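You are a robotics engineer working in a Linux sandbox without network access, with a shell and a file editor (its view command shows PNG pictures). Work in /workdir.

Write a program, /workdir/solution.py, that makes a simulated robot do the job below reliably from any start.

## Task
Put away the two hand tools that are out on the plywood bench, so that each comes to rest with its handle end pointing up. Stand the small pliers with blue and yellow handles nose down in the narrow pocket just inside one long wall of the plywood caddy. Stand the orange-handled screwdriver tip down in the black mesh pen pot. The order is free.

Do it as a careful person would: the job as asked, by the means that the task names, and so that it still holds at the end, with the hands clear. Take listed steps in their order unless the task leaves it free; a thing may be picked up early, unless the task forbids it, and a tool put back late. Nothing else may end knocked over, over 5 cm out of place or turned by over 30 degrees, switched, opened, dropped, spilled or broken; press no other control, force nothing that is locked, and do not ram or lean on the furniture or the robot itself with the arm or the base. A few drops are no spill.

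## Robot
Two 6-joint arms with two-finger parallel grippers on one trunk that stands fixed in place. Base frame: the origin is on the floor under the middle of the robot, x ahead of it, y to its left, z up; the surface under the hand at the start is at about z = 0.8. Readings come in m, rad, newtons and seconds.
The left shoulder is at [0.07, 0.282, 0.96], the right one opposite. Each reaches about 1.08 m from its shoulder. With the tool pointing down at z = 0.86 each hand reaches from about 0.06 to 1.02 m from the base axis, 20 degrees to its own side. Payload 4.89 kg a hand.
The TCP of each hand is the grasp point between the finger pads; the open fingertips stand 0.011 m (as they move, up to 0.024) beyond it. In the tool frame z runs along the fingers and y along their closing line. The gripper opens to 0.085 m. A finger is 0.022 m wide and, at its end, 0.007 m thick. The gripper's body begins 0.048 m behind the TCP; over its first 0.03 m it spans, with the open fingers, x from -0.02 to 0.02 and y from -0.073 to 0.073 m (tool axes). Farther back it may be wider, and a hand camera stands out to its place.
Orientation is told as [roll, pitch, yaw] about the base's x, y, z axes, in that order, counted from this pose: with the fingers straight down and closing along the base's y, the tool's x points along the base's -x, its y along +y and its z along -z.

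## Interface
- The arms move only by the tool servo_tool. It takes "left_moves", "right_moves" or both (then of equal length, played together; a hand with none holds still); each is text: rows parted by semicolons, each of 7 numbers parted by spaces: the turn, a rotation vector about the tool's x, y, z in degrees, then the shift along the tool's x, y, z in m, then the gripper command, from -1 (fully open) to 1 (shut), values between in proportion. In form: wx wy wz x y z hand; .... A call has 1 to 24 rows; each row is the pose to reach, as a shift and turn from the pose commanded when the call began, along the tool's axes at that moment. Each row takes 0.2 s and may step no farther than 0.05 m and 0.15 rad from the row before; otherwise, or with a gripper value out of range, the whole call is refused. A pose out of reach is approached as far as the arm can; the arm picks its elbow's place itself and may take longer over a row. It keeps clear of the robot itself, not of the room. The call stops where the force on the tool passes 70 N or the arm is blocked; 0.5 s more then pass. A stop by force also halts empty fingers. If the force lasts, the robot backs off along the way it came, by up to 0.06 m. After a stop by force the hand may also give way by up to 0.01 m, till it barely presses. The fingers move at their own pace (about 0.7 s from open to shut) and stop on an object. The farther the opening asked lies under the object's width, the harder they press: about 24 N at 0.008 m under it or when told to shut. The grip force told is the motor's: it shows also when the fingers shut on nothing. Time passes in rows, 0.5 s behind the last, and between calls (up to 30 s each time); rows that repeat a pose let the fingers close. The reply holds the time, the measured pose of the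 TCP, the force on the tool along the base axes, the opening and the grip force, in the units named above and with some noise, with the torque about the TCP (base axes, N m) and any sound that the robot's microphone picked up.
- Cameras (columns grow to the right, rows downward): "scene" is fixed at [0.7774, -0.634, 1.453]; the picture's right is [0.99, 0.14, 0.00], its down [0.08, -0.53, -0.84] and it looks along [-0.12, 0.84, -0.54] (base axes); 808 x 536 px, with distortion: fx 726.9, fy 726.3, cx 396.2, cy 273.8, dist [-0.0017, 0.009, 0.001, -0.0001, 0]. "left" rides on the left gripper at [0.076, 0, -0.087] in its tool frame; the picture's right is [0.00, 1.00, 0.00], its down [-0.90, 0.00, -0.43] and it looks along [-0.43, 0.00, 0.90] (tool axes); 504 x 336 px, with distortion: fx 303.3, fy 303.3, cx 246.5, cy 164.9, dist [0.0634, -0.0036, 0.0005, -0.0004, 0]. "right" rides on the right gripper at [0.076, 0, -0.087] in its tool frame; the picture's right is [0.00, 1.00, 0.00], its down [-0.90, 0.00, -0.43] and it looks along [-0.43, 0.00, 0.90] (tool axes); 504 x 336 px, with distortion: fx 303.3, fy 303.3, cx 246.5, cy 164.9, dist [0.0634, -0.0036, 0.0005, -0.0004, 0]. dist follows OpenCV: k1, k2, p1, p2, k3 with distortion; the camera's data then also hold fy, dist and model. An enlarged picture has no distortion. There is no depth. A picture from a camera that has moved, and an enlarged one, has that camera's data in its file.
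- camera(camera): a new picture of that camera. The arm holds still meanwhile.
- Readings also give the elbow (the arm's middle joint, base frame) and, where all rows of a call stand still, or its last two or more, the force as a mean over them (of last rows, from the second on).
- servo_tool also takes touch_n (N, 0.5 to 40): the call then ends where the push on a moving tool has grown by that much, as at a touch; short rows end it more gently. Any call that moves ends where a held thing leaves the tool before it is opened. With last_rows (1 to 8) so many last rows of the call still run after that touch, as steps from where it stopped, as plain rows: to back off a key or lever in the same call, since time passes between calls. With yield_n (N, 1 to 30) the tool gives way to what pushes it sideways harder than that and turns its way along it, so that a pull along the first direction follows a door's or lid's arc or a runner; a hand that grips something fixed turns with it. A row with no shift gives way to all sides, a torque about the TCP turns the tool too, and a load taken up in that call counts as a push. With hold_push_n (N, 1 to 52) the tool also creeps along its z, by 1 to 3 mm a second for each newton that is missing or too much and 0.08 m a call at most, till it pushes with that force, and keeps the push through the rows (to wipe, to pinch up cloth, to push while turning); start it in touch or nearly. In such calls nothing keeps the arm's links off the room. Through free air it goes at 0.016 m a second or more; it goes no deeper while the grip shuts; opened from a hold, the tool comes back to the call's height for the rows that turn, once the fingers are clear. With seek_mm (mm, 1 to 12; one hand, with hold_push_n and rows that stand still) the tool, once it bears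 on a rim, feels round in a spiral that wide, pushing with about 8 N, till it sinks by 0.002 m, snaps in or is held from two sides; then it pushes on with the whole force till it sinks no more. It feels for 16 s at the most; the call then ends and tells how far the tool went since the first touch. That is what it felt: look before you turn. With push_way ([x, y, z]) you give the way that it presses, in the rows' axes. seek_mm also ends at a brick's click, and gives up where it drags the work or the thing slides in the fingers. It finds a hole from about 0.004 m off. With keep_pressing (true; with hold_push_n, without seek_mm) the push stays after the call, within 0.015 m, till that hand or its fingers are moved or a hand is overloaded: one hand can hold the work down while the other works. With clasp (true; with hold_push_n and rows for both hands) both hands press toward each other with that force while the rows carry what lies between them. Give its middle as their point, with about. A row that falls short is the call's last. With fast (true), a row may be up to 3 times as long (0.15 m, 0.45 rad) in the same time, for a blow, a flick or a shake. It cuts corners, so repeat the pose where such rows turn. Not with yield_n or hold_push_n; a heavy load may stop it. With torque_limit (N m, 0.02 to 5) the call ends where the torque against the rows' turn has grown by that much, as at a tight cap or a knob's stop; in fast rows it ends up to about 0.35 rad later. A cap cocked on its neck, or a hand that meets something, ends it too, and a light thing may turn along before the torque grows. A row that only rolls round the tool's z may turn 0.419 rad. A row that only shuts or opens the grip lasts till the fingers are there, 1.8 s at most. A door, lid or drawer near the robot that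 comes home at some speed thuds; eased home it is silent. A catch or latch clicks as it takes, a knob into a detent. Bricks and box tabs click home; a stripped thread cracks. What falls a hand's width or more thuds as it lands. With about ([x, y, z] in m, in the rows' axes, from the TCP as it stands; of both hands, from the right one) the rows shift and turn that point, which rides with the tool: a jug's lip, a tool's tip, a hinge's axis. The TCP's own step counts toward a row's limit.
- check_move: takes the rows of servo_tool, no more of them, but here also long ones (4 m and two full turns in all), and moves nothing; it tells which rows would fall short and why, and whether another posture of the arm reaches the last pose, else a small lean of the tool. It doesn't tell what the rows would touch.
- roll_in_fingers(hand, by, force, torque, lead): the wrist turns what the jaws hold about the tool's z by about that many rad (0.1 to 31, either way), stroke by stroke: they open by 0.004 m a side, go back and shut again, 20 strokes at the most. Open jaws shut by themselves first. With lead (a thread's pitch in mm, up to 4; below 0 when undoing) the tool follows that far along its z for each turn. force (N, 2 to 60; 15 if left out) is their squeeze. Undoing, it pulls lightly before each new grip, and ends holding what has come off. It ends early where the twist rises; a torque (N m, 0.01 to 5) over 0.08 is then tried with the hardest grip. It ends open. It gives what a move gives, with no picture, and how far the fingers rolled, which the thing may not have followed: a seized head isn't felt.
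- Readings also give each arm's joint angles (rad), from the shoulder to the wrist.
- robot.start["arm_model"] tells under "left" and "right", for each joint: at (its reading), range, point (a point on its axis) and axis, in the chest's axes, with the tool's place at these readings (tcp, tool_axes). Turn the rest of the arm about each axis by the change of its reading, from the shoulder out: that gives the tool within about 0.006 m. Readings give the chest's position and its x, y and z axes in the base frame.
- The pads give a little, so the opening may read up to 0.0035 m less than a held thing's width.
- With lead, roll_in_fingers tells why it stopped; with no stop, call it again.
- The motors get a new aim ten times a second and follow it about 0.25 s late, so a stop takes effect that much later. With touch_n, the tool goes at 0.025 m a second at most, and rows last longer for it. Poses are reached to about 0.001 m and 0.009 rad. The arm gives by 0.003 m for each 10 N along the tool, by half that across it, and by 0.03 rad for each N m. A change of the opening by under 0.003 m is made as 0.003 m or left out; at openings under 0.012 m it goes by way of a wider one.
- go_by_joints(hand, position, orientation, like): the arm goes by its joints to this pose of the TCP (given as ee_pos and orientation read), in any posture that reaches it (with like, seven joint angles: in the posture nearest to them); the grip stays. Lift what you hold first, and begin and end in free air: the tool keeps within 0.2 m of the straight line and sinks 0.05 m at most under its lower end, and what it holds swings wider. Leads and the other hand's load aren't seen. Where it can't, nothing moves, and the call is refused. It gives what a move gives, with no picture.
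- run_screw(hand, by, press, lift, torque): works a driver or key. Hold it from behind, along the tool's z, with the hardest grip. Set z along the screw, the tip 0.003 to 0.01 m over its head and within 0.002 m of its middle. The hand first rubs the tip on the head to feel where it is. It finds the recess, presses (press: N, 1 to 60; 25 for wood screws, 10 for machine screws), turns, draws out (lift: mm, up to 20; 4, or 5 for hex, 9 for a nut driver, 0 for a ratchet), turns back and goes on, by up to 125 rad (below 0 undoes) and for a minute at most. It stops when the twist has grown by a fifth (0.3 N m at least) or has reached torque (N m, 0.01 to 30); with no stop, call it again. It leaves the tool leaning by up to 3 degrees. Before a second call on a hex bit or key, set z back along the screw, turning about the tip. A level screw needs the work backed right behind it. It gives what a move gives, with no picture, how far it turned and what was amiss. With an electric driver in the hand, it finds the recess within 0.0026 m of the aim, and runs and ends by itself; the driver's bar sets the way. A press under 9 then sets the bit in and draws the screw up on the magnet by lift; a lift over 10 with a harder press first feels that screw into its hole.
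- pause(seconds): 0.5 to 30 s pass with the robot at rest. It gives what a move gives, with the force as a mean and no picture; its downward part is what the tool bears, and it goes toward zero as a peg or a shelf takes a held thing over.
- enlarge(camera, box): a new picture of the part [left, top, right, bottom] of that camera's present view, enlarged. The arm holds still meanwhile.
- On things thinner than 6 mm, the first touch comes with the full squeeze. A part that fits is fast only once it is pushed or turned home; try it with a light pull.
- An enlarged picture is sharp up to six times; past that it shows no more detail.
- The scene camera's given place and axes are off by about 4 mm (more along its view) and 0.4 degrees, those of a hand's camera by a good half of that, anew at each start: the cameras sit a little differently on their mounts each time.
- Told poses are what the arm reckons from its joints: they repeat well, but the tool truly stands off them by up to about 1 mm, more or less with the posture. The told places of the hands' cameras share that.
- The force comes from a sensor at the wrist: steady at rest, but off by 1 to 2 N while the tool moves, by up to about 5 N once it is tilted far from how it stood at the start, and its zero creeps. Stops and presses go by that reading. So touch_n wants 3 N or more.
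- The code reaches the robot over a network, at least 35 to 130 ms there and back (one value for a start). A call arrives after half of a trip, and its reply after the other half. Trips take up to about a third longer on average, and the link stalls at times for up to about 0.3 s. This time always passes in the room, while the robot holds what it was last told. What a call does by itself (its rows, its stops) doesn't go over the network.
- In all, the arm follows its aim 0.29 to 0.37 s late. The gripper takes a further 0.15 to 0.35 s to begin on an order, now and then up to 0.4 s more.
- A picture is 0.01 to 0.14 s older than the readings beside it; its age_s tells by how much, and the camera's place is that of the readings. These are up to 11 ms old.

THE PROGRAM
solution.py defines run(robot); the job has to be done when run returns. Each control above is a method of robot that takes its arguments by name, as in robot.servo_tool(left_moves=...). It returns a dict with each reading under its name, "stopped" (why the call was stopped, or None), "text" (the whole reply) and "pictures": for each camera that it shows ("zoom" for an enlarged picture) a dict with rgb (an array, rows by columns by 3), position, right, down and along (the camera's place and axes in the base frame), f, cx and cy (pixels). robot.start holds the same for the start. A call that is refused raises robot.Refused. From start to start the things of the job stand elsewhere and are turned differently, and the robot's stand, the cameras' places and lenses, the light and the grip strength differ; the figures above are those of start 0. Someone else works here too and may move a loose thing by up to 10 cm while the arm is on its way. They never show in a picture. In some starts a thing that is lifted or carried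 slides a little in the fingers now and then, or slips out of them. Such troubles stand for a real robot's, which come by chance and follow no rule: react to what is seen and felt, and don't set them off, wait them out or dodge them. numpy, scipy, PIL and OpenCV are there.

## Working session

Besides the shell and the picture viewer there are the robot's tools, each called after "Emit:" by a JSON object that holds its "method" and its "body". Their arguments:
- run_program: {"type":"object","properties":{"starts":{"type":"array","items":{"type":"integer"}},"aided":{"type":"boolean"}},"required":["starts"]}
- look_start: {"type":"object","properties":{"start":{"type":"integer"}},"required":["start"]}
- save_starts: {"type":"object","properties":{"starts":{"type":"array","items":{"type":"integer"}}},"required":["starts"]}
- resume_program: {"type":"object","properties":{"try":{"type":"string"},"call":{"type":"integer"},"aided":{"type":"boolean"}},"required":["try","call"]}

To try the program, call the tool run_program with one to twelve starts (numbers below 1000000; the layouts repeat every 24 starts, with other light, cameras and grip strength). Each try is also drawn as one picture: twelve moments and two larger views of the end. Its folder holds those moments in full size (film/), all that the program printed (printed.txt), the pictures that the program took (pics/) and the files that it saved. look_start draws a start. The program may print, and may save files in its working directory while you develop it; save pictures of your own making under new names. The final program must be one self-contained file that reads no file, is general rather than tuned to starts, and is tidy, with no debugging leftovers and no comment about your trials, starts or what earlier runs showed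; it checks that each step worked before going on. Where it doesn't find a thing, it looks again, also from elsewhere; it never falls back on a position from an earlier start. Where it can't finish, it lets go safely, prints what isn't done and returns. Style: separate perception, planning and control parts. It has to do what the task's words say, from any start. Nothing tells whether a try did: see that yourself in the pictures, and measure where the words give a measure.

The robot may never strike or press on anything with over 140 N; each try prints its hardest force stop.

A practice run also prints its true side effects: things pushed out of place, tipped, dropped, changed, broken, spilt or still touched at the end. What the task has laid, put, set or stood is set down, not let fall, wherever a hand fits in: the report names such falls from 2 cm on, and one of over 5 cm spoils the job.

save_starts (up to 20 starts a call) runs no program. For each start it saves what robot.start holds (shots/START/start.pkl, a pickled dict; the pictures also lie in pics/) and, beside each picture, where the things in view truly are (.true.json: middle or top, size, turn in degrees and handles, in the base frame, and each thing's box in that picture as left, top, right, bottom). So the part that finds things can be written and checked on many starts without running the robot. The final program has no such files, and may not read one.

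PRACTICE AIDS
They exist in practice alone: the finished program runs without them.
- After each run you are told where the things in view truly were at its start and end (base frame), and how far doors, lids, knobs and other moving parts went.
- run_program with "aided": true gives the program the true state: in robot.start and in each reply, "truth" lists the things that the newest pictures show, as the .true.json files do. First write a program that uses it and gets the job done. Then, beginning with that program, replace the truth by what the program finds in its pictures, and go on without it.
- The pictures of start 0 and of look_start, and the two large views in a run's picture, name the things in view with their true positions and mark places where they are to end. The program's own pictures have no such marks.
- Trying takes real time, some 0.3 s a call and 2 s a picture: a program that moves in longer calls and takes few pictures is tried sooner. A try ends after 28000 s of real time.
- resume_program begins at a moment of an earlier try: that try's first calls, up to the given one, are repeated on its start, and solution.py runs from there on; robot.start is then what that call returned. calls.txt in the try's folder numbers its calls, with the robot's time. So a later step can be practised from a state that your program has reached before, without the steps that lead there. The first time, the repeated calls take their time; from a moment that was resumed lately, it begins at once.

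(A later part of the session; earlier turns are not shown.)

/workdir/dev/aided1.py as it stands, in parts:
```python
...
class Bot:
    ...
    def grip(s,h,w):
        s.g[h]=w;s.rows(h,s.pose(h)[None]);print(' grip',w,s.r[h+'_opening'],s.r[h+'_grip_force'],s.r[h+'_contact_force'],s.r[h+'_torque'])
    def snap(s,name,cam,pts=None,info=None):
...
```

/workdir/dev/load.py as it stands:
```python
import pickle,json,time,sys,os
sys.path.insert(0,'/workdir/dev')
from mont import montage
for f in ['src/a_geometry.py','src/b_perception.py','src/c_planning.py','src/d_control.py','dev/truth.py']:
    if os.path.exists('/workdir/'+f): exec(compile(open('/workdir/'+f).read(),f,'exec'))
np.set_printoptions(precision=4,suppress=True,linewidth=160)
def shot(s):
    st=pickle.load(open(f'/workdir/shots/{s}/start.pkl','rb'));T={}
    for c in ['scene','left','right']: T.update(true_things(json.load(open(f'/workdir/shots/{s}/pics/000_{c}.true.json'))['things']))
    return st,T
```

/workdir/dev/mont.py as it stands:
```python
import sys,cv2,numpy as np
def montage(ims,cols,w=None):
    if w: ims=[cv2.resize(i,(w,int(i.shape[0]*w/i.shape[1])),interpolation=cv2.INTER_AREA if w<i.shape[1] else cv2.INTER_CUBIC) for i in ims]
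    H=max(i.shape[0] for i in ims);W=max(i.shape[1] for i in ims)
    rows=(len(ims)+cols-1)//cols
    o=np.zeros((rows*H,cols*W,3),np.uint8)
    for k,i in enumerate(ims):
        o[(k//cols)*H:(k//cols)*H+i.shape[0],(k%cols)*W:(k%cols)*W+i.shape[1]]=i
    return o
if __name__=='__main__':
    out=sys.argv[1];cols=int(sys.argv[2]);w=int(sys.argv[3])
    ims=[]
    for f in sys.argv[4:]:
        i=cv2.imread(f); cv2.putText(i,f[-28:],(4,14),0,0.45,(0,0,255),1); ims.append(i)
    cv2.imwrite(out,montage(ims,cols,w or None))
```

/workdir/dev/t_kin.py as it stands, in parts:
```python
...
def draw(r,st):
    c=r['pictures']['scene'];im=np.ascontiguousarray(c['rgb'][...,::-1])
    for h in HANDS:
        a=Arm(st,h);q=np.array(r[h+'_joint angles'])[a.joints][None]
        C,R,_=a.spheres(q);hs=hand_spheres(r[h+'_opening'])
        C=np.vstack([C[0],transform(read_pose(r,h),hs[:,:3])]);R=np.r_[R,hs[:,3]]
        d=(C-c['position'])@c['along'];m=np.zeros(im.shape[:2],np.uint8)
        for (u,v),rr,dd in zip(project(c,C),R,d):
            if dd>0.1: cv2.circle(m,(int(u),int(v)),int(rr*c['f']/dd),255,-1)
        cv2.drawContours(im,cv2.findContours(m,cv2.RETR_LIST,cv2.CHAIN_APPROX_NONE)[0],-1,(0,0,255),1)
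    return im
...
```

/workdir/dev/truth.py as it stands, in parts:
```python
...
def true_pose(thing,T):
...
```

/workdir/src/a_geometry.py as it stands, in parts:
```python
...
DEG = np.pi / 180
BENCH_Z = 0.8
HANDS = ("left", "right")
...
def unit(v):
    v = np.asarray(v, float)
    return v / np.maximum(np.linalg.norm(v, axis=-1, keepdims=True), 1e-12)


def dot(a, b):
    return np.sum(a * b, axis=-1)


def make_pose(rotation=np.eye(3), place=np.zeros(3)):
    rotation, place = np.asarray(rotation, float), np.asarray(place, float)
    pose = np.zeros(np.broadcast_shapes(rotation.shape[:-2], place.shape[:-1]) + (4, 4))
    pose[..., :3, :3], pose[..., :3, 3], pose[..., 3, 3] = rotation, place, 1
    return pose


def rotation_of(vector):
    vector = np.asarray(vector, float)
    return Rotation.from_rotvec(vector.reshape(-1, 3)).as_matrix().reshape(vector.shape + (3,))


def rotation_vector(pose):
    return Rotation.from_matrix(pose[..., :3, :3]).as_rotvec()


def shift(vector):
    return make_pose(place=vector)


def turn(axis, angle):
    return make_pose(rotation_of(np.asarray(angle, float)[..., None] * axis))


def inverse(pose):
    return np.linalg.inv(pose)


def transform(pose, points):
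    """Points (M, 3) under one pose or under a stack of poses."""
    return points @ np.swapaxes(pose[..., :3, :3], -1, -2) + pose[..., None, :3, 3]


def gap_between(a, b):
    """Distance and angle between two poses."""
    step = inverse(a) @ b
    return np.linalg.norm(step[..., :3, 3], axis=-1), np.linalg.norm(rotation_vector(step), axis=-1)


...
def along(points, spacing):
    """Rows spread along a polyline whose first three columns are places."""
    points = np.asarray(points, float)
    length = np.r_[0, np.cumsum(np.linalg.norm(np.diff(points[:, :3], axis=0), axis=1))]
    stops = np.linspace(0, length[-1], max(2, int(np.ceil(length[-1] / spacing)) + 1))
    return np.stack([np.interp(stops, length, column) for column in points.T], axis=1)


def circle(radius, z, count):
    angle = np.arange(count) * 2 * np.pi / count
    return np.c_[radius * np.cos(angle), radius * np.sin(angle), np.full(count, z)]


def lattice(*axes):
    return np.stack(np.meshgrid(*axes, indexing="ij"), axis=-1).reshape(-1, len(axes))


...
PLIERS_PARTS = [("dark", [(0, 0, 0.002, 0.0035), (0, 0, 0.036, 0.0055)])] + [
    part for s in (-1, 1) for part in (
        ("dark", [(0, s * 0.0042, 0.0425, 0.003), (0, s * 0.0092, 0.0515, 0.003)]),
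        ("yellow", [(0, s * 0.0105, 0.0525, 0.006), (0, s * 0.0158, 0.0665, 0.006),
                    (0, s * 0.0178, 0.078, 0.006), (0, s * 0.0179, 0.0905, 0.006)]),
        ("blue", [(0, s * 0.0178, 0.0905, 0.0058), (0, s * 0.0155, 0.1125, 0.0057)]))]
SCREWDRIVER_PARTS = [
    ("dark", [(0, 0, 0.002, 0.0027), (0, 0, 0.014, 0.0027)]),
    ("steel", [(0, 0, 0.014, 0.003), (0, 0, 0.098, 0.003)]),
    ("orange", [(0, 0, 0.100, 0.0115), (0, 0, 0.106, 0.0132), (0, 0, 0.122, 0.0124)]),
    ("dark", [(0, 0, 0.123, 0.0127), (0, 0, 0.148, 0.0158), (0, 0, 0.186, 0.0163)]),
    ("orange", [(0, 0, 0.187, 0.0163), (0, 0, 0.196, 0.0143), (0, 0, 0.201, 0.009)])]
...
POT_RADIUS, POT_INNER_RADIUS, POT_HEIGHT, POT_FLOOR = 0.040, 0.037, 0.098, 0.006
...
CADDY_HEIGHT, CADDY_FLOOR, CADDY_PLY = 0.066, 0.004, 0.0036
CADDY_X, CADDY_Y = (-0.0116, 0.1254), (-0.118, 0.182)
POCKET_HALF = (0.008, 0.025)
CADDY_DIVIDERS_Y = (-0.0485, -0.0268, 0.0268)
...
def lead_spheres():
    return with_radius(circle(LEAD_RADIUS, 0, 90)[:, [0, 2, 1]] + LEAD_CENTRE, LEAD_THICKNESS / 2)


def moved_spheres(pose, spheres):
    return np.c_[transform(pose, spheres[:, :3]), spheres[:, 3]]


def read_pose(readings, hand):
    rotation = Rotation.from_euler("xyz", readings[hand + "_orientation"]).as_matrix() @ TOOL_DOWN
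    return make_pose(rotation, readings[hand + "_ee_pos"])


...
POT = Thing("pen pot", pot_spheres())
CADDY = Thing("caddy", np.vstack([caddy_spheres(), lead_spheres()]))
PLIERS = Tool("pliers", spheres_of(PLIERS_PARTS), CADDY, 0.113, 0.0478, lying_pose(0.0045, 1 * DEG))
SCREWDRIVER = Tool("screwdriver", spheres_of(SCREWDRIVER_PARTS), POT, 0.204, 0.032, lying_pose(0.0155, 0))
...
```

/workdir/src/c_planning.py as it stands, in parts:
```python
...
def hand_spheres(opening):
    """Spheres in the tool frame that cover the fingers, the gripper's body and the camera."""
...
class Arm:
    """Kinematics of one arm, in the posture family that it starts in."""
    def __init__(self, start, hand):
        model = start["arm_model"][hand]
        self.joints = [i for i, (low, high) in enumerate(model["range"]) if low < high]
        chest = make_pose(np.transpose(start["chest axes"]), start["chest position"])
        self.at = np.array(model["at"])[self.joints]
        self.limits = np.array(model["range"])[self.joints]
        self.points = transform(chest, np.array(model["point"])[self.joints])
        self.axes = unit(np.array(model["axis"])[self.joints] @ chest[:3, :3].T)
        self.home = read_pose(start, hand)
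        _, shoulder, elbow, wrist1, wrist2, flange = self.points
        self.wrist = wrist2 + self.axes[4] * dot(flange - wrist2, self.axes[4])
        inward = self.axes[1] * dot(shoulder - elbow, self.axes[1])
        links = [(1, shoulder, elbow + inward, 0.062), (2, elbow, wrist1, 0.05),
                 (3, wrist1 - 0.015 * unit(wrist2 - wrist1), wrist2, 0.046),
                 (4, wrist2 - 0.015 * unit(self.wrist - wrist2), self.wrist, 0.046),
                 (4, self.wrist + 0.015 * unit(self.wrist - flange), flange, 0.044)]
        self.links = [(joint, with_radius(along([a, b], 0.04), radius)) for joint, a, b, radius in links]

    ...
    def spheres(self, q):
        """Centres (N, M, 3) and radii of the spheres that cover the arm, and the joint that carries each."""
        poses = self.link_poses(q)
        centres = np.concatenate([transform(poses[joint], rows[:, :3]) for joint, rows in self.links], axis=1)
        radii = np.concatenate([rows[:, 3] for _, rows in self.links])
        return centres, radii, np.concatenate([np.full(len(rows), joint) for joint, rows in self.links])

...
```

View /workdir/dev/m1.png

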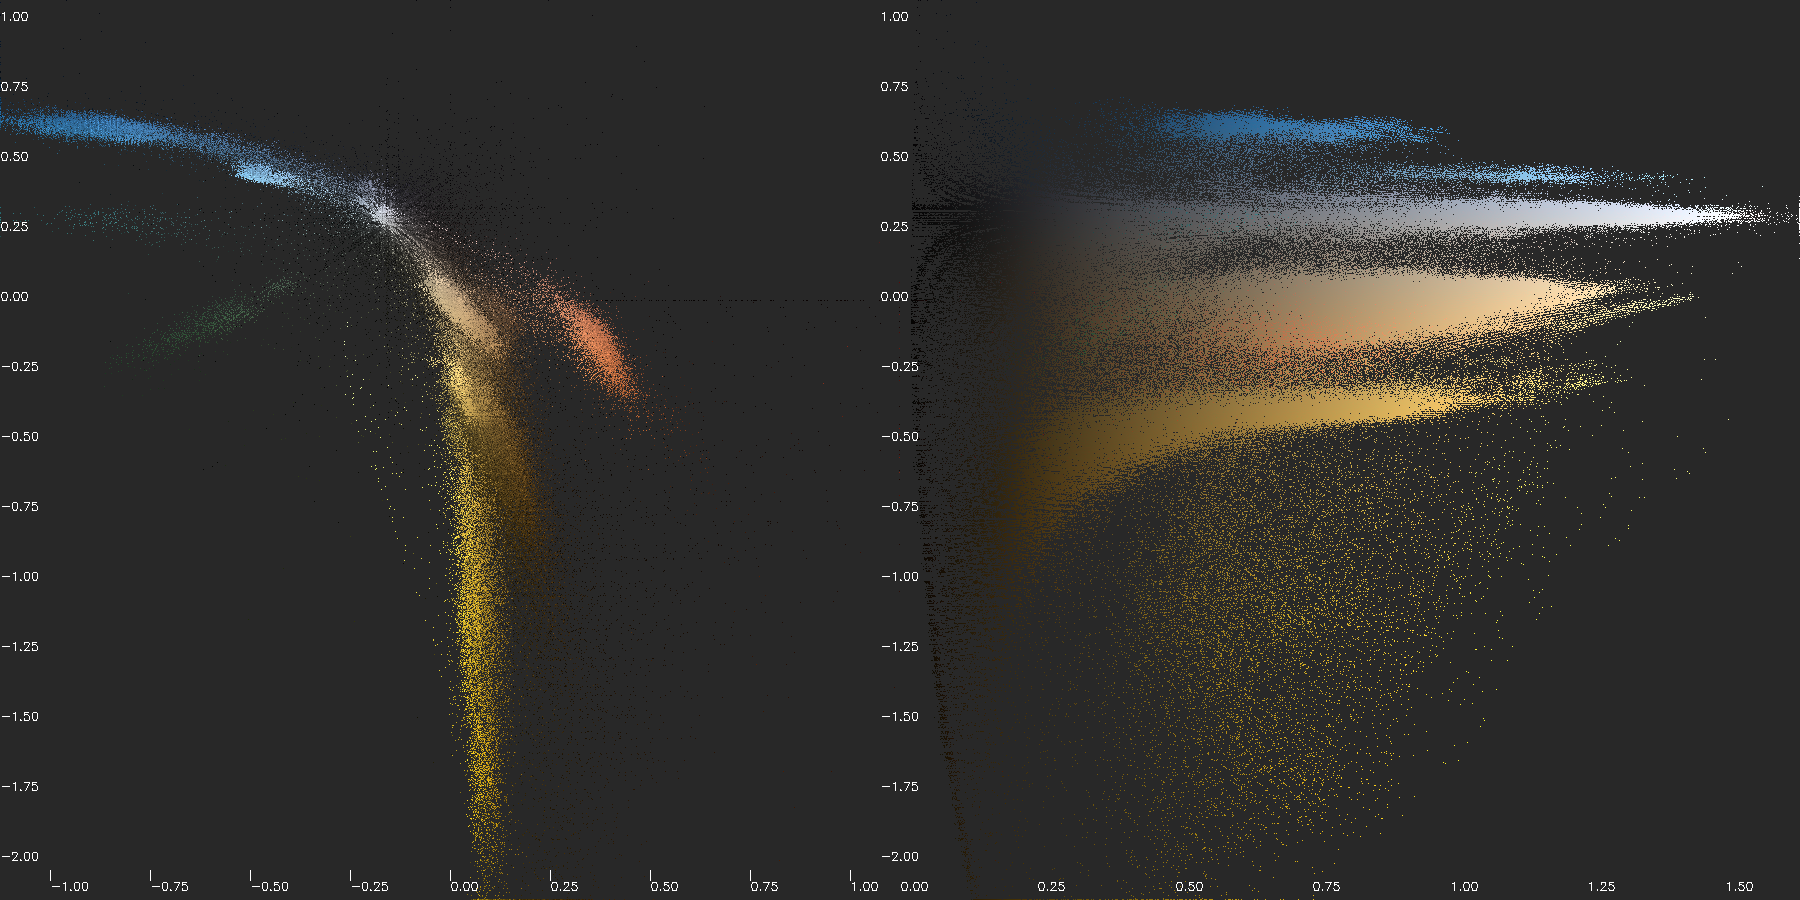

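```bash
cd /workdir && cat > src/b_perception.py <<'E'


# ======================================================================================
# Perception
# ======================================================================================

SEARCH_X, SEARCH_Y = (0.2, 1.25), (-0.65, 0.65)
CAMERA_ERROR = 0.005


def ramp(value, low, high):
    return np.clip((value - low) / (high - low), 0, 1)


def colour_evidence(rgb):
    """For each colour, a picture of how well the pixels show it, from 0 to 1. The bench has rgb = 1."""
    r, g, b = cv2.split(cv2.GaussianBlur(rgb, (0, 0), 0.7))
    light = (r + g + b) / 3
    red, yellow = (r - g) / (light + 0.05), (g - b) / (light + 0.05)
    return {"blue": np.minimum(ramp(-red - yellow, 0.55, 0.95), ramp(-yellow, 0.3, 0.45)),
            "yellow": ramp(g - 1.45 * b, 0.04, 0.22),
            "orange": ramp(red - 0.25 * yellow, 0.13, 0.3),
            "dark": ramp(light, 0.6, 0.3) * ramp(yellow, 0.15, 0),
            "steel": ramp(yellow, -0.05, -0.2),
            "caddy": ramp(yellow, 0.12, 0.32),
            "lit": ramp(light, 0.3, 0.75),
            "bench": ramp(np.abs(red), 0.18, 0.12) * ramp(np.abs(yellow - 0.03), 0.2, 0.13) * ramp(light, 0.35, 0.45)}


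class View:
    """One picture, freed of distortion, with its camera and with what else stands in it."""

    def __init__(self, picture, hiding, bench_colour=None):
        """hiding: spheres that cover whatever is known to block the sight."""
        self.place = np.array(picture["position"])
        self.axes = np.array([picture["right"], picture["down"], picture["along"]]).T
        self.f, self.centre = picture["f"], np.array([picture["cx"], picture["cy"]])
        rgb = np.float32(picture["rgb"])
        self.shape = rgb.shape[:2]
        self.blocked = np.full(self.shape, np.inf, np.float32)
        pixels, depth = self.project(hiding[:, :3])
        for i in np.argsort(-depth):
            if depth[i] > 1.5 * hiding[i, 3] + 0.01:
                slant = np.linalg.norm(hiding[i, :3] - self.place) / depth[i]
                cv2.circle(self.blocked, np.int32(pixels[i]), int(self.f * slant * hiding[i, 3] / depth[i]), depth[i], -1)
        if "dist" in picture:
            given, wanted = (np.array([[self.f, 0, self.centre[0]], [0, fy, self.centre[1]], [0, 0, 1]])
                             for fy in (picture["fy"], self.f))
            u, v = cv2.initUndistortRectifyMap(given, np.array(picture["dist"]), None, wanted, self.shape[::-1], cv2.CV_32FC1)
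            rgb = cv2.remap(rgb, u, v, cv2.INTER_LINEAR, borderMode=cv2.BORDER_REPLICATE)
            self.blocked[~self.contains(np.dstack([u, v]))] = 0
        self.bench_colour = self.find_bench_colour(rgb) if bench_colour is None else bench_colour
        self.evidence = colour_evidence(rgb / np.float32(self.bench_colour))

    def find_bench_colour(self, rgb):
        points = lattice(np.arange(0.4, 0.9, 0.01), np.arange(-0.25, 0.25, 0.01), [BENCH_Z])
        colours = np.stack([self.sample(channel, points, np.nan) for channel in cv2.split(rgb)], axis=1)
        wooden = colours[colours[:, 0] > 1.15 * colours[:, 2]]
        return np.median(wooden, axis=0) if len(wooden) > 50 else rgb.mean() * np.array([1.4, 1.2, 0.9])

    def project(self, points):
        local = (points - self.place) @ self.axes
        depth = local[..., 2]
        return self.f * local[..., :2] / np.maximum(depth, 0.005)[..., None] + self.centre, depth

    def rays(self, pixels):
        """The ways from the camera to points at a depth of 1."""
        return np.c_[(pixels - self.centre) / self.f, np.ones(len(pixels))] @ self.axes.T

    def contains(self, pixels):
        return np.all((pixels >= 0) & (pixels <= np.array(self.shape[::-1]) - 1), axis=-1)

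    def sample(self, image, points, unseen):
        """The image's values at points in space; unseen for those that are hidden or out of sight."""
        pixels, depth = self.project(points)
        inside = self.contains(pixels) & (depth > 0.02)
        column, row = np.moveaxis(np.int32(pixels + 0.5) * inside[..., None], -1, 0)
        return np.where(inside & (depth < self.blocked[row, column]), image[row, column], unseen)

    def box_round(self, points):
        """A part of the picture that holds the points, for enlarging; None if they are out of sight."""
        pixels, depth = self.project(points)
        if depth.min() < 0.02 or not self.contains(pixels).any():
            return None
        size = np.array(self.shape[::-1], float)
        half = size * np.clip((0.6 * np.ptp(pixels, axis=0) / size).max() + 0.035, 1 / 12, 0.49)
        middle = np.clip((pixels.min(axis=0) + pixels.max(axis=0)) / 2, half, size - half)
        return [int(value) for value in np.r_[middle - half, middle + half]]


@dataclass
class Appearance:
    """How a thing is recognised."""
    pieces: list    # convex pieces to draw it with: (colour, corners)
    marks: list     # (colour, weight, points) to search by; the very first point is searched for alone
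    rests: list     # its poses at rest on the bench
    step: float     # of the search grid
    turns: int      # directions tried at each place


def round_pieces(parts):
    pieces = []
    for colour, rows in parts:
        rows = np.array(rows, float)
        ways = unit(np.gradient(rows[:, :3], axis=0))
        rings = [row[:3] + circle(row[3], 0, 12) @ np.array([X, np.cross(way, X), way]) for row, way in zip(rows, ways)]
        pieces += [(colour, np.vstack(pair)) for pair in zip(rings, rings[1:])]
    return pieces


def tool_marks(parts, weights):
    return [(colour, weight, np.vstack([along(rows, 0.015)[::-1, :3] * [1, 1, 0.97] + 0.002 * Z
                                        for name, rows in parts if name == colour]))
            for colour, weight in weights.items()]


def pot_appearance():
    rim = [np.vstack([circle(radius, z, 24) for radius in (POT_RADIUS - 0.003, POT_RADIUS)
                      for z in (POT_HEIGHT - 0.003, POT_HEIGHT)]).reshape(4, 24, 3)[:, [i - 1, i]].reshape(-1, 3)
           for i in range(24)]
    foot = np.vstack([circle(POT_RADIUS, z, 24) for z in (0, POT_FLOOR)])
    marks = [("dark", 1.0, np.vstack([POT_FLOOR * Z, circle(0.018, POT_FLOOR, 5), circle(0.033, POT_FLOOR, 12)])),
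             ("dark", 0.5, circle(POT_RADIUS, POT_HEIGHT, 16)),
             ("dark", -1.0, np.vstack([circle(POT_RADIUS + 0.012, z, 16) for z in (0, POT_HEIGHT)]))]
    return Appearance([("dark", corners) for corners in rim + [foot]], marks, [np.eye(4)], 0.005, 1)


def caddy_appearance():
    (front, back), (right, left), ply, top = CADDY_X, CADDY_Y, CADDY_PLY, [CADDY_HEIGHT]
    burnt = [lattice([back - ply, back], CADDY_Y, top), lattice(POCKET_HALF[0] + np.array([0, ply]), CADDY_DIVIDERS_Y[1:], top)]
    burnt += [lattice([front + ply, back], [y - ply / 2, y + ply / 2], top)
              for y in (right + ply / 2, left - ply / 2, *CADDY_DIVIDERS_Y)]
    pieces = [("caddy", lattice(CADDY_X, CADDY_Y, [0, CADDY_HEIGHT])), ("lit", lattice([front, front + ply], CADDY_Y, top))]
    xs, ys = np.linspace(front + 0.01, back - 0.01, 3), np.linspace(right + 0.012, left - 0.012, 7)
    around = np.vstack([lattice([front - 0.025], ys, [0]), lattice([back + 0.02], ys, top),
                        lattice(xs, [right - 0.025, left + 0.025], [0, CADDY_HEIGHT])])
    marks = [("caddy", 1.2, np.vstack([(front, 0.03, CADDY_HEIGHT / 2), lattice(xs, ys, [0.01, CADDY_HEIGHT - 0.01])])),
             ("caddy", -0.8, around), ("dark", 0.3, lead_spheres()[10:36:3, :3])]
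    return Appearance(pieces + [(None, corners) for corners in burnt], marks, [np.eye(4)], 0.012, 48)


APPEARANCES = {
    PLIERS: Appearance(round_pieces(PLIERS_PARTS), tool_marks(PLIERS_PARTS, {"blue": 0.45, "yellow": 0.4, "dark": 0.15}),
                       [np.eye(4), PLIERS.lying], 0.004, 36),
    SCREWDRIVER: Appearance(round_pieces(SCREWDRIVER_PARTS),
                            tool_marks(SCREWDRIVER_PARTS, {"orange": 0.5, "dark": 0.3, "steel": 0.2}),
                            [SCREWDRIVER.lying], 0.005, 72),
    POT: pot_appearance(),
    CADDY: caddy_appearance()}


def mark_score(marks, poses, views):
    """How well each pose explains the pictures, from the colours at the marks."""
    return sum(weight * view.sample(view.evidence[colour], transform(poses, points), 0.3).mean(axis=-1)
               for colour, weight, points in marks for view in views) / len(views)


def candidates(thing, views, count):
    """The likeliest poses of a thing at rest on the bench, coarse and well apart."""
    look = APPEARANCES[thing]
    colour, _, (anchor, *_) = look.marks[0]
    grid = lattice(np.arange(*SEARCH_X, look.step), np.arange(*SEARCH_Y, look.step), [BENCH_Z])
    poses = []
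    for rest in look.rests:
        point = transform(rest, anchor[None])[0]
        promise = sum(view.sample(view.evidence[colour], grid + point[2] * Z, 0.1) for view in views)
        places = grid[np.argsort(-promise)[:15000 // look.turns]]
        turned = turn(Z, np.arange(look.turns) * 2 * np.pi / look.turns) @ shift(-point * (X + Y)) @ rest
        poses.append((shift(places)[:, None] @ turned).reshape(-1, 4, 4))
    poses = np.concatenate(poses)
    score = mark_score(look.marks, poses, views)
    ends = transform(poses, thing.spheres[[0, -1], :3])
    best = []
    while len(best) < count and score.max() > 0.15:
        best.append(poses[score.argmax()])
        score[np.linalg.norm(ends - ends[score.argmax()], axis=-1).max(axis=1) < 0.04] = 0
    return best


def outline(thing, pose, view, offset):
    """The visible borders of the thing's colours, drawn at a pose: (colour, pixels, outward normals, depths)."""
    pieces = [(colour, *view.project(transform(pose, corners))) for colour, corners in APPEARANCES[thing].pieces]
    pieces = sorted((piece for piece in pieces if piece[2].min() > 0.02), key=lambda piece: -piece[2].max())
    drawn = np.zeros(view.shape, np.uint8)
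    for number, (_, pixels, _) in enumerate(pieces, 1):
        cv2.fillConvexPoly(drawn, cv2.convexHull(np.int32(16 * (pixels + offset))), number, shift=4)
    depth = np.array([0] + [piece[2].mean() for piece in pieces], np.float32)[drawn]
    hidden = cv2.dilate(np.uint8(view.blocked <= depth), np.ones((7, 7)), borderValue=1)
    for colour in sorted({piece[0] for piece in pieces if piece[0]}):
        mask = np.uint8([False] + [piece[0] == colour for piece in pieces])[drawn]
        row, column = np.nonzero(mask > np.maximum(cv2.erode(mask, np.uint8([[0, 1, 0], [1, 1, 1], [0, 1, 0]])), hidden))
        if len(row) >= 10:
            smooth = cv2.GaussianBlur(np.float32(mask), (0, 0), 1.5)
            inward = np.c_[smooth[row, column + 1] - smooth[row, column - 1], smooth[row + 1, column] - smooth[row - 1, column]]
            yield colour, np.c_[column, row].astype(float), -unit(inward), depth[row, column]


def edge_offsets(image, pixels, normals, reach):
    """How far outward of each pixel the image falls off most steeply, within reach pixels, and how steeply."""
    step = max(reach / 10, 0.75)
    stops = np.arange(-int(reach / step) - 2, int(reach / step) + 3) * step
    where = np.float32(pixels[:, None] + stops[:, None] * normals[:, None])
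    values = cv2.remap(image, where, None, cv2.INTER_LINEAR, borderMode=cv2.BORDER_REPLICATE)
    fall, stops = values[:, :-4] + values[:, 1:-3] - values[:, 3:-1] - values[:, 4:], stops[2:-2]
    peak = (fall * (1 - 0.5 * (stops / reach) ** 2)).argmax(axis=1)
    near = np.maximum(fall - 0.5 * fall[np.arange(len(peak)), peak, None], 0) * (np.abs(stops - stops[peak, None]) < 2.5 * step)
    return near @ stops / (near.sum(axis=1) + 1e-9), fall[np.arange(len(peak)), peak] / 2


@dataclass
class Fit:
    pose: np.ndarray
    support: float      # the share of its visible outline that the pictures bear out
    extent: float       # the length of that outline, over all pictures


def refine(thing, pose, views, pivot, spread, reach=0.01):
    """Fit the thing's outline to the colour edges in the views.

    spread tells how far the pose may be off: turns about the axes of the pose pivot, then shifts along them.
    The first view's camera is trusted; the pictures of the others may shift by their mounting error.
    """
    change = np.zeros(6 + 2 * len(views))
    stiffness = np.diag(1 / np.r_[spread, 1e-5, 1e-5, np.full(2 * len(views) - 2, CAMERA_ERROR)] ** 2)
    scales = [view.f / max(view.project(transform(pose, thing.spheres[:, :3]))[1].mean(), 0.03) for view in views]
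    moved = pose
    for span in np.geomspace(reach, 0.0015, 7):
        slopes, errors, weights, noises = [], [], [], []
        for k, (view, scale) in enumerate(zip(views, scales)):
            offset = scale * change[6 + 2 * k:8 + 2 * k]
            for colour, pixels, normals, depth in outline(thing, moved, view, offset):
                found, fall = edge_offsets(view.evidence[colour], pixels, normals, max(span * scale, 3))
                rays = view.rays(pixels - offset)
                pull = (normals @ view.axes.T[:2] - dot(normals, rays @ view.axes[:, :2])[:, None] * view.axes[:, 2])
                pull = pull * (view.f / scale / depth)[:, None] @ pivot[:3, :3]
                slope = np.zeros((len(pixels), len(change)))
                slope[:, :3] = np.cross(transform(inverse(pivot), view.place + rays * depth[:, None]) - change[3:6], pull)
                slope[:, 3:6], slope[:, 6 + 2 * k:8 + 2 * k] = pull, normals
                slopes.append(slope)
                errors.append(found / scale)
                weights.append(np.c_[ramp(fall, 0.1, 0.4), np.full(len(pixels), 1 / scale)])
                noises.append(np.full(len(pixels), 0.0004 + 0.7 / scale))
        if not slopes:
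            return Fit(pose, 0.0, 0.0)
        slope, error, (trust, length), noise = np.vstack(slopes), np.concatenate(errors), np.vstack(weights).T, np.concatenate(noises)
        step = np.zeros(len(change))
        for _ in range(4):
            weight = trust * length / 0.005 / noise ** 2 / (1 + ((error - slope @ step) / (noise + span / 4)) ** 2) ** 2
            step = np.linalg.solve((slope.T * weight) @ slope + stiffness, slope.T @ (weight * error) - stiffness @ change)
        change += step
        moved = pivot @ make_pose(rotation_of(change[:3]), change[3:6]) @ inverse(pivot) @ pose
    borne_out = trust * (np.abs(error - slope @ step) < 0.0007 + 1.5 * noise)
    return Fit(moved, float(borne_out @ length / length.sum()), float(length.sum()))


def middle_of(thing, pose):
    return transform(pose, thing.spheres[:, :3]).mean(axis=0)


def refine_resting(thing, pose, views, reach=0.01):
    spread = [0.5 * DEG, 0.5 * DEG, 20 * DEG, 0.02, 0.02, 0.002]
    return refine(thing, pose, views, shift(middle_of(thing, pose)), spread, reach)
E
cat > dev/vis.py <<'E'
def robot_spheres(arms,readings,own=None):
    out=[]
    for h in HANDS:
        q=np.array(readings[h+'_joint angles'])[arms[h].joints]
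        c,r,_=arms[h].spheres(q[None]);out.append(np.c_[c[0],r])
        hs=hand_spheres(readings[h+'_opening']);out.append(moved_spheres(read_pose(readings,h),hs))
    return np.vstack(out)
def mkview(pic,arms,readings,bench=None):
    v=View(pic,robot_spheres(arms,readings),bench);v.rgb=pic['rgb']
    if 'dist' in pic:
        K=lambda fy:np.array([[v.f,0,v.centre[0]],[0,fy,v.centre[1]],[0,0,1]])
        v.rgb=cv2.undistort(np.ascontiguousarray(pic['rgb']),K(pic['fy']),np.array(pic['dist']),None,K(v.f))
    return v
def draw(v,items,gain=1.3,crop=None,size=(378,252),text=''):
    im=np.uint8(np.clip(v.rgb[...,::-1]*gain,0,255)).copy()
    im[(v.blocked<9)]=im[(v.blocked<9)]*0.7+np.array([40,0,40])
    for thing,pose in items:
        for colour,px,n,d in outline(thing,pose,v,np.zeros(2)):
            im[px[:,1].astype(int),px[:,0].astype(int)]=(0,255,0) if colour in('dark','caddy') else (0,0,255) if colour in ('blue','lit') else (255,0,255)
    if crop is not None:
        b=v.box_round(crop)
        if b: im=im[b[1]:b[3],b[0]:b[2]]
    im=cv2.resize(im,size,interpolation=cv2.INTER_AREA if im.shape[1]>size[0] else cv2.INTER_NEAREST);cv2.putText(im,text,(4,14),0,0.45,(0,0,255),1)
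    return im
def err(thing,a,b):
    if thing is PLIERS:
        b=min([b,b@turn(Z,np.pi)],key=lambda x:gap_between(a,x)[1])
    m=thing.spheres[:,:3].mean(0)[None] if thing is not CADDY else np.array([[0,0,0.066]])
    d=(transform(a,m)-transform(b,m))[0]*1000
    rv=rotation_vector(a@inverse(b))/DEG
    if thing is POT: rv*=0
    if thing is SCREWDRIVER: rv=np.cross(b[:3,2],a[:3,2])/DEG
    return np.r_[d,rv].round(1)
E
cat > dev/t_find.py <<'E'
exec(open('/workdir/dev/load.py').read());exec(open('/workdir/dev/vis.py').read())
import glob
ims=[]
for run in sorted(glob.glob('runs/007_*'))+['runs/006_start2']:
    s=int(run.split('start')[1]);st,T=shot(s%24);arms={h:Arm(st,h) for h in HANDS}
    ds=[pickle.load(open(f,'rb')) for f in sorted(glob.glob(run+'/*park.pkl'))]
    views=[mkview(d['wide'],arms,d['readings']) for d in ds]+[mkview(st['pictures']['scene'],arms,st)]
    items=[]
    for thing in (CADDY,POT,PLIERS,SCREWDRIVER):
        t0=time.time();C=candidates(thing,views,3);t1=time.time();F=[refine_resting(thing,c,views) for c in C];t2=time.time()
        tp=true_pose(thing,T);print(s,thing.name[:6],'%.1f %.1f'%(t1-t0,t2-t1),err(thing,C[0],tp),'|',' | '.join('%.2f %.2f %s'%(mark_score(APPEARANCES[thing].marks,c[None],views)[0],f.support,err(thing,f.pose,tp) if i==0 else round(np.linalg.norm(err(thing,f.pose,tp)[:3]))) for i,(c,f) in enumerate(zip(C,F))))
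        items.append((thing,F[0].pose))
    if len(ims)<9: ims+=[draw(v,items,size=(630,420),text=str(s)) for v in views]
cv2.imwrite('dev/m1.png',montage(ims,3))
E
python dev/t_find.py
```

```text
24 caddy 0.3 0.4 [ 0.6 -3.5  0.   0.   0.   0. ] | 1.05 0.55 [ 3.2 -3.7 -5.9  1.4  0.7  1.2] | 0.86 0.60 10 | 0.81 0.53 5
24 pen po 0.3 0.2 [ 4. -8.  0.  0.  0.  0.] | 0.76 0.59 [ 0.8 -1.4 -5.3  0.  -0.  -0. ] | 0.56 0.17 289 | 0.40 0.12 34
24 pliers 0.3 0.4 [ 3.7 -1.7  0.   0.   0.  -5. ] | 0.62 0.79 [-1.4  0.4 -2.6  0.1  0.   1.1] | 0.36 0.79 3 | 0.31 0.18 592
24 screwd 0.1 0.5 [10.7 -6.6  0.  -0.  -0.   3. ] | 0.66 0.88 [ 2.5  2.6 -3.3  0.  -1.3 -0.7] | 0.54 0.87 5 | 0.51 0.44 106
25 caddy 0.3 0.4 [-1.4 -4.   0.   0.   0.   0. ] | 1.17 0.64 [ 7.2 -4.2 -7.2  0.3  0.5  0.3] | 0.91 0.62 9 | 0.87 0.47 5
25 pen po 0.3 0.2 [  3. -10.   0.   0.   0.   0.] | 0.98 0.84 [ 0.1 -2.2 -5.1 -0.  -0.   0. ] | 0.50 0.13 390 | 0.39 0.56 4
25 pliers 0.3 0.4 [ 0.7 -5.3  0.   0.   0.   1. ] | 0.71 0.80 [-1.1 -2.4 -2.9  0.  -0.2 -0.5] | 0.32 0.15 746 | 0.32 0.17 748
25 screwd 0.1 0.4 [  1.  105.3   0.    0.   -0.   -3. ] | 0.62 0.55 [  2.6 104.3  -3.1  -0.4   0.   -0.4] | 0.59 0.21 364 | 0.57 0.86 6
27 caddy 0.4 0.4 [14.6 -4.   0.   0.   0.   0. ] | 0.97 0.55 [  3.7 -11.2   0.5   0.9   0.4   1.2] | 0.79 0.54 7 | 0.79 0.30 38
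27 pen po 0.3 0.2 [ 3. -9.  0.  0.  0.  0.] | 0.92 0.77 [ 0.7 -9.8 -2.6  0.  -0.  -0. ] | 0.48 0.11 235 | 0.40 0.31 16
27 pliers 0.3 0.4 [-3.2 -9.6  0.   0.   0.   3. ] | 0.42 0.79 [-2.2 -9.3  0.6  0.2 -0.4 -0.8] | 0.29 0.28 38 | 0.25 0.15 108
27 screwd 0.1 0.4 [-1.3 -5.7  0.  -0.   0.  -5. ] | 0.58 0.69 [-1.4 -5.9 -2.2  0.1  0.7 -0.7] | 0.54 0.40 99 | 0.49 0.69 6
28 caddy 0.4 0.4 [ -9.4 -14.    0.    0.    0.    0. ] | 0.94 0.46 [ 3.8 -4.7 -6.5  0.   0.4  0.3] | 0.82 0.51 7 | 0.76 0.16 9
28 pen po 0.3 0.2 [-3.  7.  0.  0.  0.  0.] | 0.88 0.81 [ 1.7 -4.1 -4.5 -0.  -0.  -0. ] | 0.44 0.57 9 | 0.42 0.13 134
28 pliers 0.3 0.4 [-2.4 -2.3  0.   0.   0.   7. ] | 0.57 0.83 [-1.3 -3.1 -2.1 -0.1 -0.4  2.5] | 0.38 0.83 4 | 0.37 0.09 336
28 screwd 0.1 0.5 [-6.4 -6.7  0.   0.   0.   4. ] | 0.59 0.81 [-4.7 -2.1 -3.  -0.5  0.1  1.2] | 0.49 0.45 104 | 0.45 0.26 109
29 caddy 0.4 0.4 [-13.4  12.    0.    0.    0.    0. ] | 0.99 0.51 [-4.4  3.9  2.5  0.8  1.3  0.5] | 0.95 0.42 13 | 0.86 0.54 6
29 pen po 0.3 0.2 [-9.  1.  0.  0.  0.  0.] | 0.97 0.67 [-2.7 -2.3 -1.3  0.  -0.  -0. ] | 0.39 0.45 10 | 0.36 0.10 123
29 pliers 0.3 0.4 [-8.  -3.1  0.   0.   0.   7. ] | 0.45 0.70 [-6.6  4.1 -1.4 -0.2 -0.2 -2.5] | 0.36 0.17 915 | 0.35 0.15 929
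29 screwd 0.1 0.4 [ 16.  598.4   0.   -0.    0.   24.2] | 0.60 0.30 [ 15.7 594.9  -0.6  -0.   -0.   27.7] | 0.57 0.19 625 | 0.56 0.23 655
31 caddy 0.4 0.4 [ -7.6 -10.2  -0.    0.    0.    7.5] | 1.07 0.60 [ 3.9 -1.6 -6.   0.   0.4  0.2] | 1.05 0.52 6 | 0.90 0.56 4
31 pen po 0.3 0.3 [-10.  -4.   0.   0.   0.   0.] | 0.88 0.87 [ 1.  -2.8 -5.9 -0.  -0.   0. ] | 0.55 0.13 262 | 0.37 0.54 4
31 pliers 0.3 0.3 [-12.1 -13.    0.    0.    0.   -2. ] | 0.44 0.82 [-3.1  1.7 -2.1 -0.1 -0.2  3.2] | 0.31 0.23 467 | 0.30 0.00 765
31 screwd 0.1 0.5 [-4.7 -5.4  0.   0.   0.   2. ] | 0.53 0.77 [-5.1  3.4 -2.9 -0.1  1.4 -0.1] | 0.49 0.34 106 | 0.48 0.32 106
33 caddy 0.4 0.4 [-9.4 -2.   0.   0.   0.   0. ] | 0.95 0.48 [ 6.9 -2.6 -5.5 -0.2  0.5 -0.1] | 0.77 0.43 6 | 0.73 0.24 6
33 pen po 0.4 0.3 [-3.  7.  0.  0.  0.  0.] | 1.03 0.76 [ 3.1  2.9 -2.7 -0.  -0.   0. ] | 0.43 0.09 40 | 0.37 0.09 340
33 pliers 0.3 0.4 [-0.3  9.3  0.   0.   0.  -0. ] | 0.58 0.74 [ 2.2  3.2 -0.5 -0.  -0.1 -4.4] | 0.45 0.75 4 | 0.32 0.44 438
33 screwd 0.1 0.5 [-7.3  5.3  0.   0.  -0.   3. ] | 0.65 0.82 [-3.2  2.4 -1.2  1.2  0.3 -0.8] | 0.56 0.46 104 | 0.51 0.46 104
35 caddy 0.4 0.4 [-3.4 -3.3 -0.   0.   0.  -7.5] | 1.09 0.51 [11.4 -2.6 -5.2 -1.7  1.2 -2.8] | 1.04 0.60 14 | 0.92 0.44 6
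35 pen po 0.3 0.2 [-1.  3.  0.  0.  0.  0.] | 1.05 0.81 [ 5.5 -2.  -3.7 -0.  -0.   0. ] | 0.47 0.47 9 | 0.45 0.09 286
35 pliers 0.2 0.4 [ 1.4 -1.2  0.   0.   0.  -0. ] | 0.63 0.87 [ 4.6 -1.2 -0.5  0.2 -0.1  2.3] | 0.44 0.87 5 | 0.29 0.25 103
35 screwd 0.1 0.4 [ 4.8 -5.8  0.   0.  -0.  -3. ] | 0.58 0.78 [ 5.2  0.3 -1.  -0.2 -0.7 -0.8] | 0.47 0.52 105 | 0.45 0.47 579
39 caddy 0.4 0.4 [-1.4 -3.3 -0.   0.   0.  -7.5] | 1.04 0.56 [ 11.4 -10.   -6.4  -1.2   0.2  -1.8] | 0.95 0.53 8 | 0.81 0.30 8
39 pen po 0.3 0.2 [-4.  0.  0.  0.  0.  0.] | 1.00 0.65 [ 5.1 -8.2 -2.1 -0.  -0.  -0. ] | 0.44 0.65 11 | 0.37 0.12 28
39 pliers 0.3 0.3 [  2.4   0.7   0.    0.    0.  -15. ] | 0.55 0.75 [ 2.1 -4.5 -0.9 -0.2  0.3 -2.7] | 0.33 0.44 324 | 0.32 0.24 876
39 screwd 0.1 0.5 [-7.8 -7.9  0.   0.   0.   0. ] | 0.65 0.83 [-2.2 -7.  -1.2 -0.3  0.1  1.2] | 0.53 0.44 110 | 0.50 0.44 110
43 caddy 0.4 0.4 [ 0.6 -4.   0.   0.   0.   0. ] | 1.05 0.53 [ 0.  -3.7  0.9  1.2  0.6  1.9] | 0.77 0.36 16 | 0.76 0.32 34
43 pen po 0.3 0.2 [-4. -5.  0.  0.  0.  0.] | 0.99 0.63 [ 2.9 -5.2 -0.7  0.  -0.  -0. ] | 0.41 0.54 7 | 0.41 0.61 7
43 pliers 0.3 0.3 [-1.9 -3.   0.   0.   0.  -5. ] | 0.62 0.79 [ 0.8 -1.9 -0.8 -0.2  0.1  2.6] | 0.33 0.00 520 | 0.33 0.13 551
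43 screwd 0.1 0.3 [-2.2  1.9  0.   0.   0.  -2. ] | 0.58 0.75 [-0.8 -1.6 -1.8  1.1 -0.2 -1. ] | 0.49 0.19 536 | 0.47 0.27 558
45 caddy 0.3 0.3 [-1.4 -4.   0.   0.   0.   0. ] | 1.08 0.49 [ 4.9 -4.1 -4.3  1.6 -0.7  2. ] | 0.94 0.43 9 | 0.92 0.49 13
45 pen po 0.3 0.3 [ 1. -3.  0.  0.  0.  0.] | 1.05 0.83 [ 3.7 -3.4 -5.5 -0.  -0.   0. ] | 0.40 0.10 298 | 0.37 0.83 8
45 pliers 0.3 0.5 [ 3.  -4.1  0.   0.   0.  -2. ] | 0.67 0.69 [ 0.9 -0.8 -1.6 -0.2 -0.1  0.1] | 0.34 0.26 27 | 0.32 0.23 17
45 screwd 0.1 0.5 [-73.3  66.3   0.    0.    0.    0. ] | 0.60 0.40 [-72.4  70.   -0.8  -0.5  -0.5  -1.9] | 0.58 0.70 3 | 0.54 0.69 3
46 caddy 0.4 0.3 [ 0.6 -4.   0.   0.   0.   0. ] | 1.07 0.57 [ 6.3 -6.  -2.7  0.1  0.5 -0.1] | 0.85 0.57 10 | 0.81 0.43 12
46 pen po 0.3 0.3 [-3. -2.  0.  0.  0.  0.] | 0.92 0.57 [ 2.2 -3.5 -1.6  0.  -0.  -0. ] | 0.41 0.15 43 | 0.38 0.38 9
46 pliers 0.3 0.2 [-0.3 -3.7  0.   0.   0.   8. ] | 0.57 0.79 [-1.5  1.2 -1.9  0.1 -0.  -1.6] | 0.30 0.00 642 | 0.30 0.00 661
46 screwd 0.1 0.4 [-7.   4.7  0.   0.   0.   0. ] | 0.59 0.70 [-1.1 -0.  -0.7  0.9 -0.  -0.7] | 0.50 0.19 526 | 0.48 0.18 530
2 caddy 0.4 0.4 [ 2.6 10.   0.   0.   0.   0. ] | 1.03 0.63 [ 1.4 -2.6 -1.7  0.7  0.5  0.7] | 0.79 0.37 28 | 0.79 0.49 4
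2 pen po 0.3 0.2 [-1.  4.  0.  0.  0.  0.] | 0.93 0.83 [-0.1 -2.1 -3.5  0.  -0.  -0. ] | 0.41 0.14 30 | 0.39 0.14 145
2 pliers 0.3 0.4 [3.7 4.6 0.  0.  0.  9. ] | 0.52 0.83 [-2.3  0.5 -0.8  0.2 -0.2  4.6] | 0.35 0.82 2 | 0.30 0.00 574
2 screwd 0.1 0.4 [-0.9  4.9  0.  -0.  -0.  -3. ] | 0.55 0.87 [-4.6  0.1 -1.7 -1.2  0.6  0.3] | 0.53 0.28 605 | 0.52 0.37 607
```

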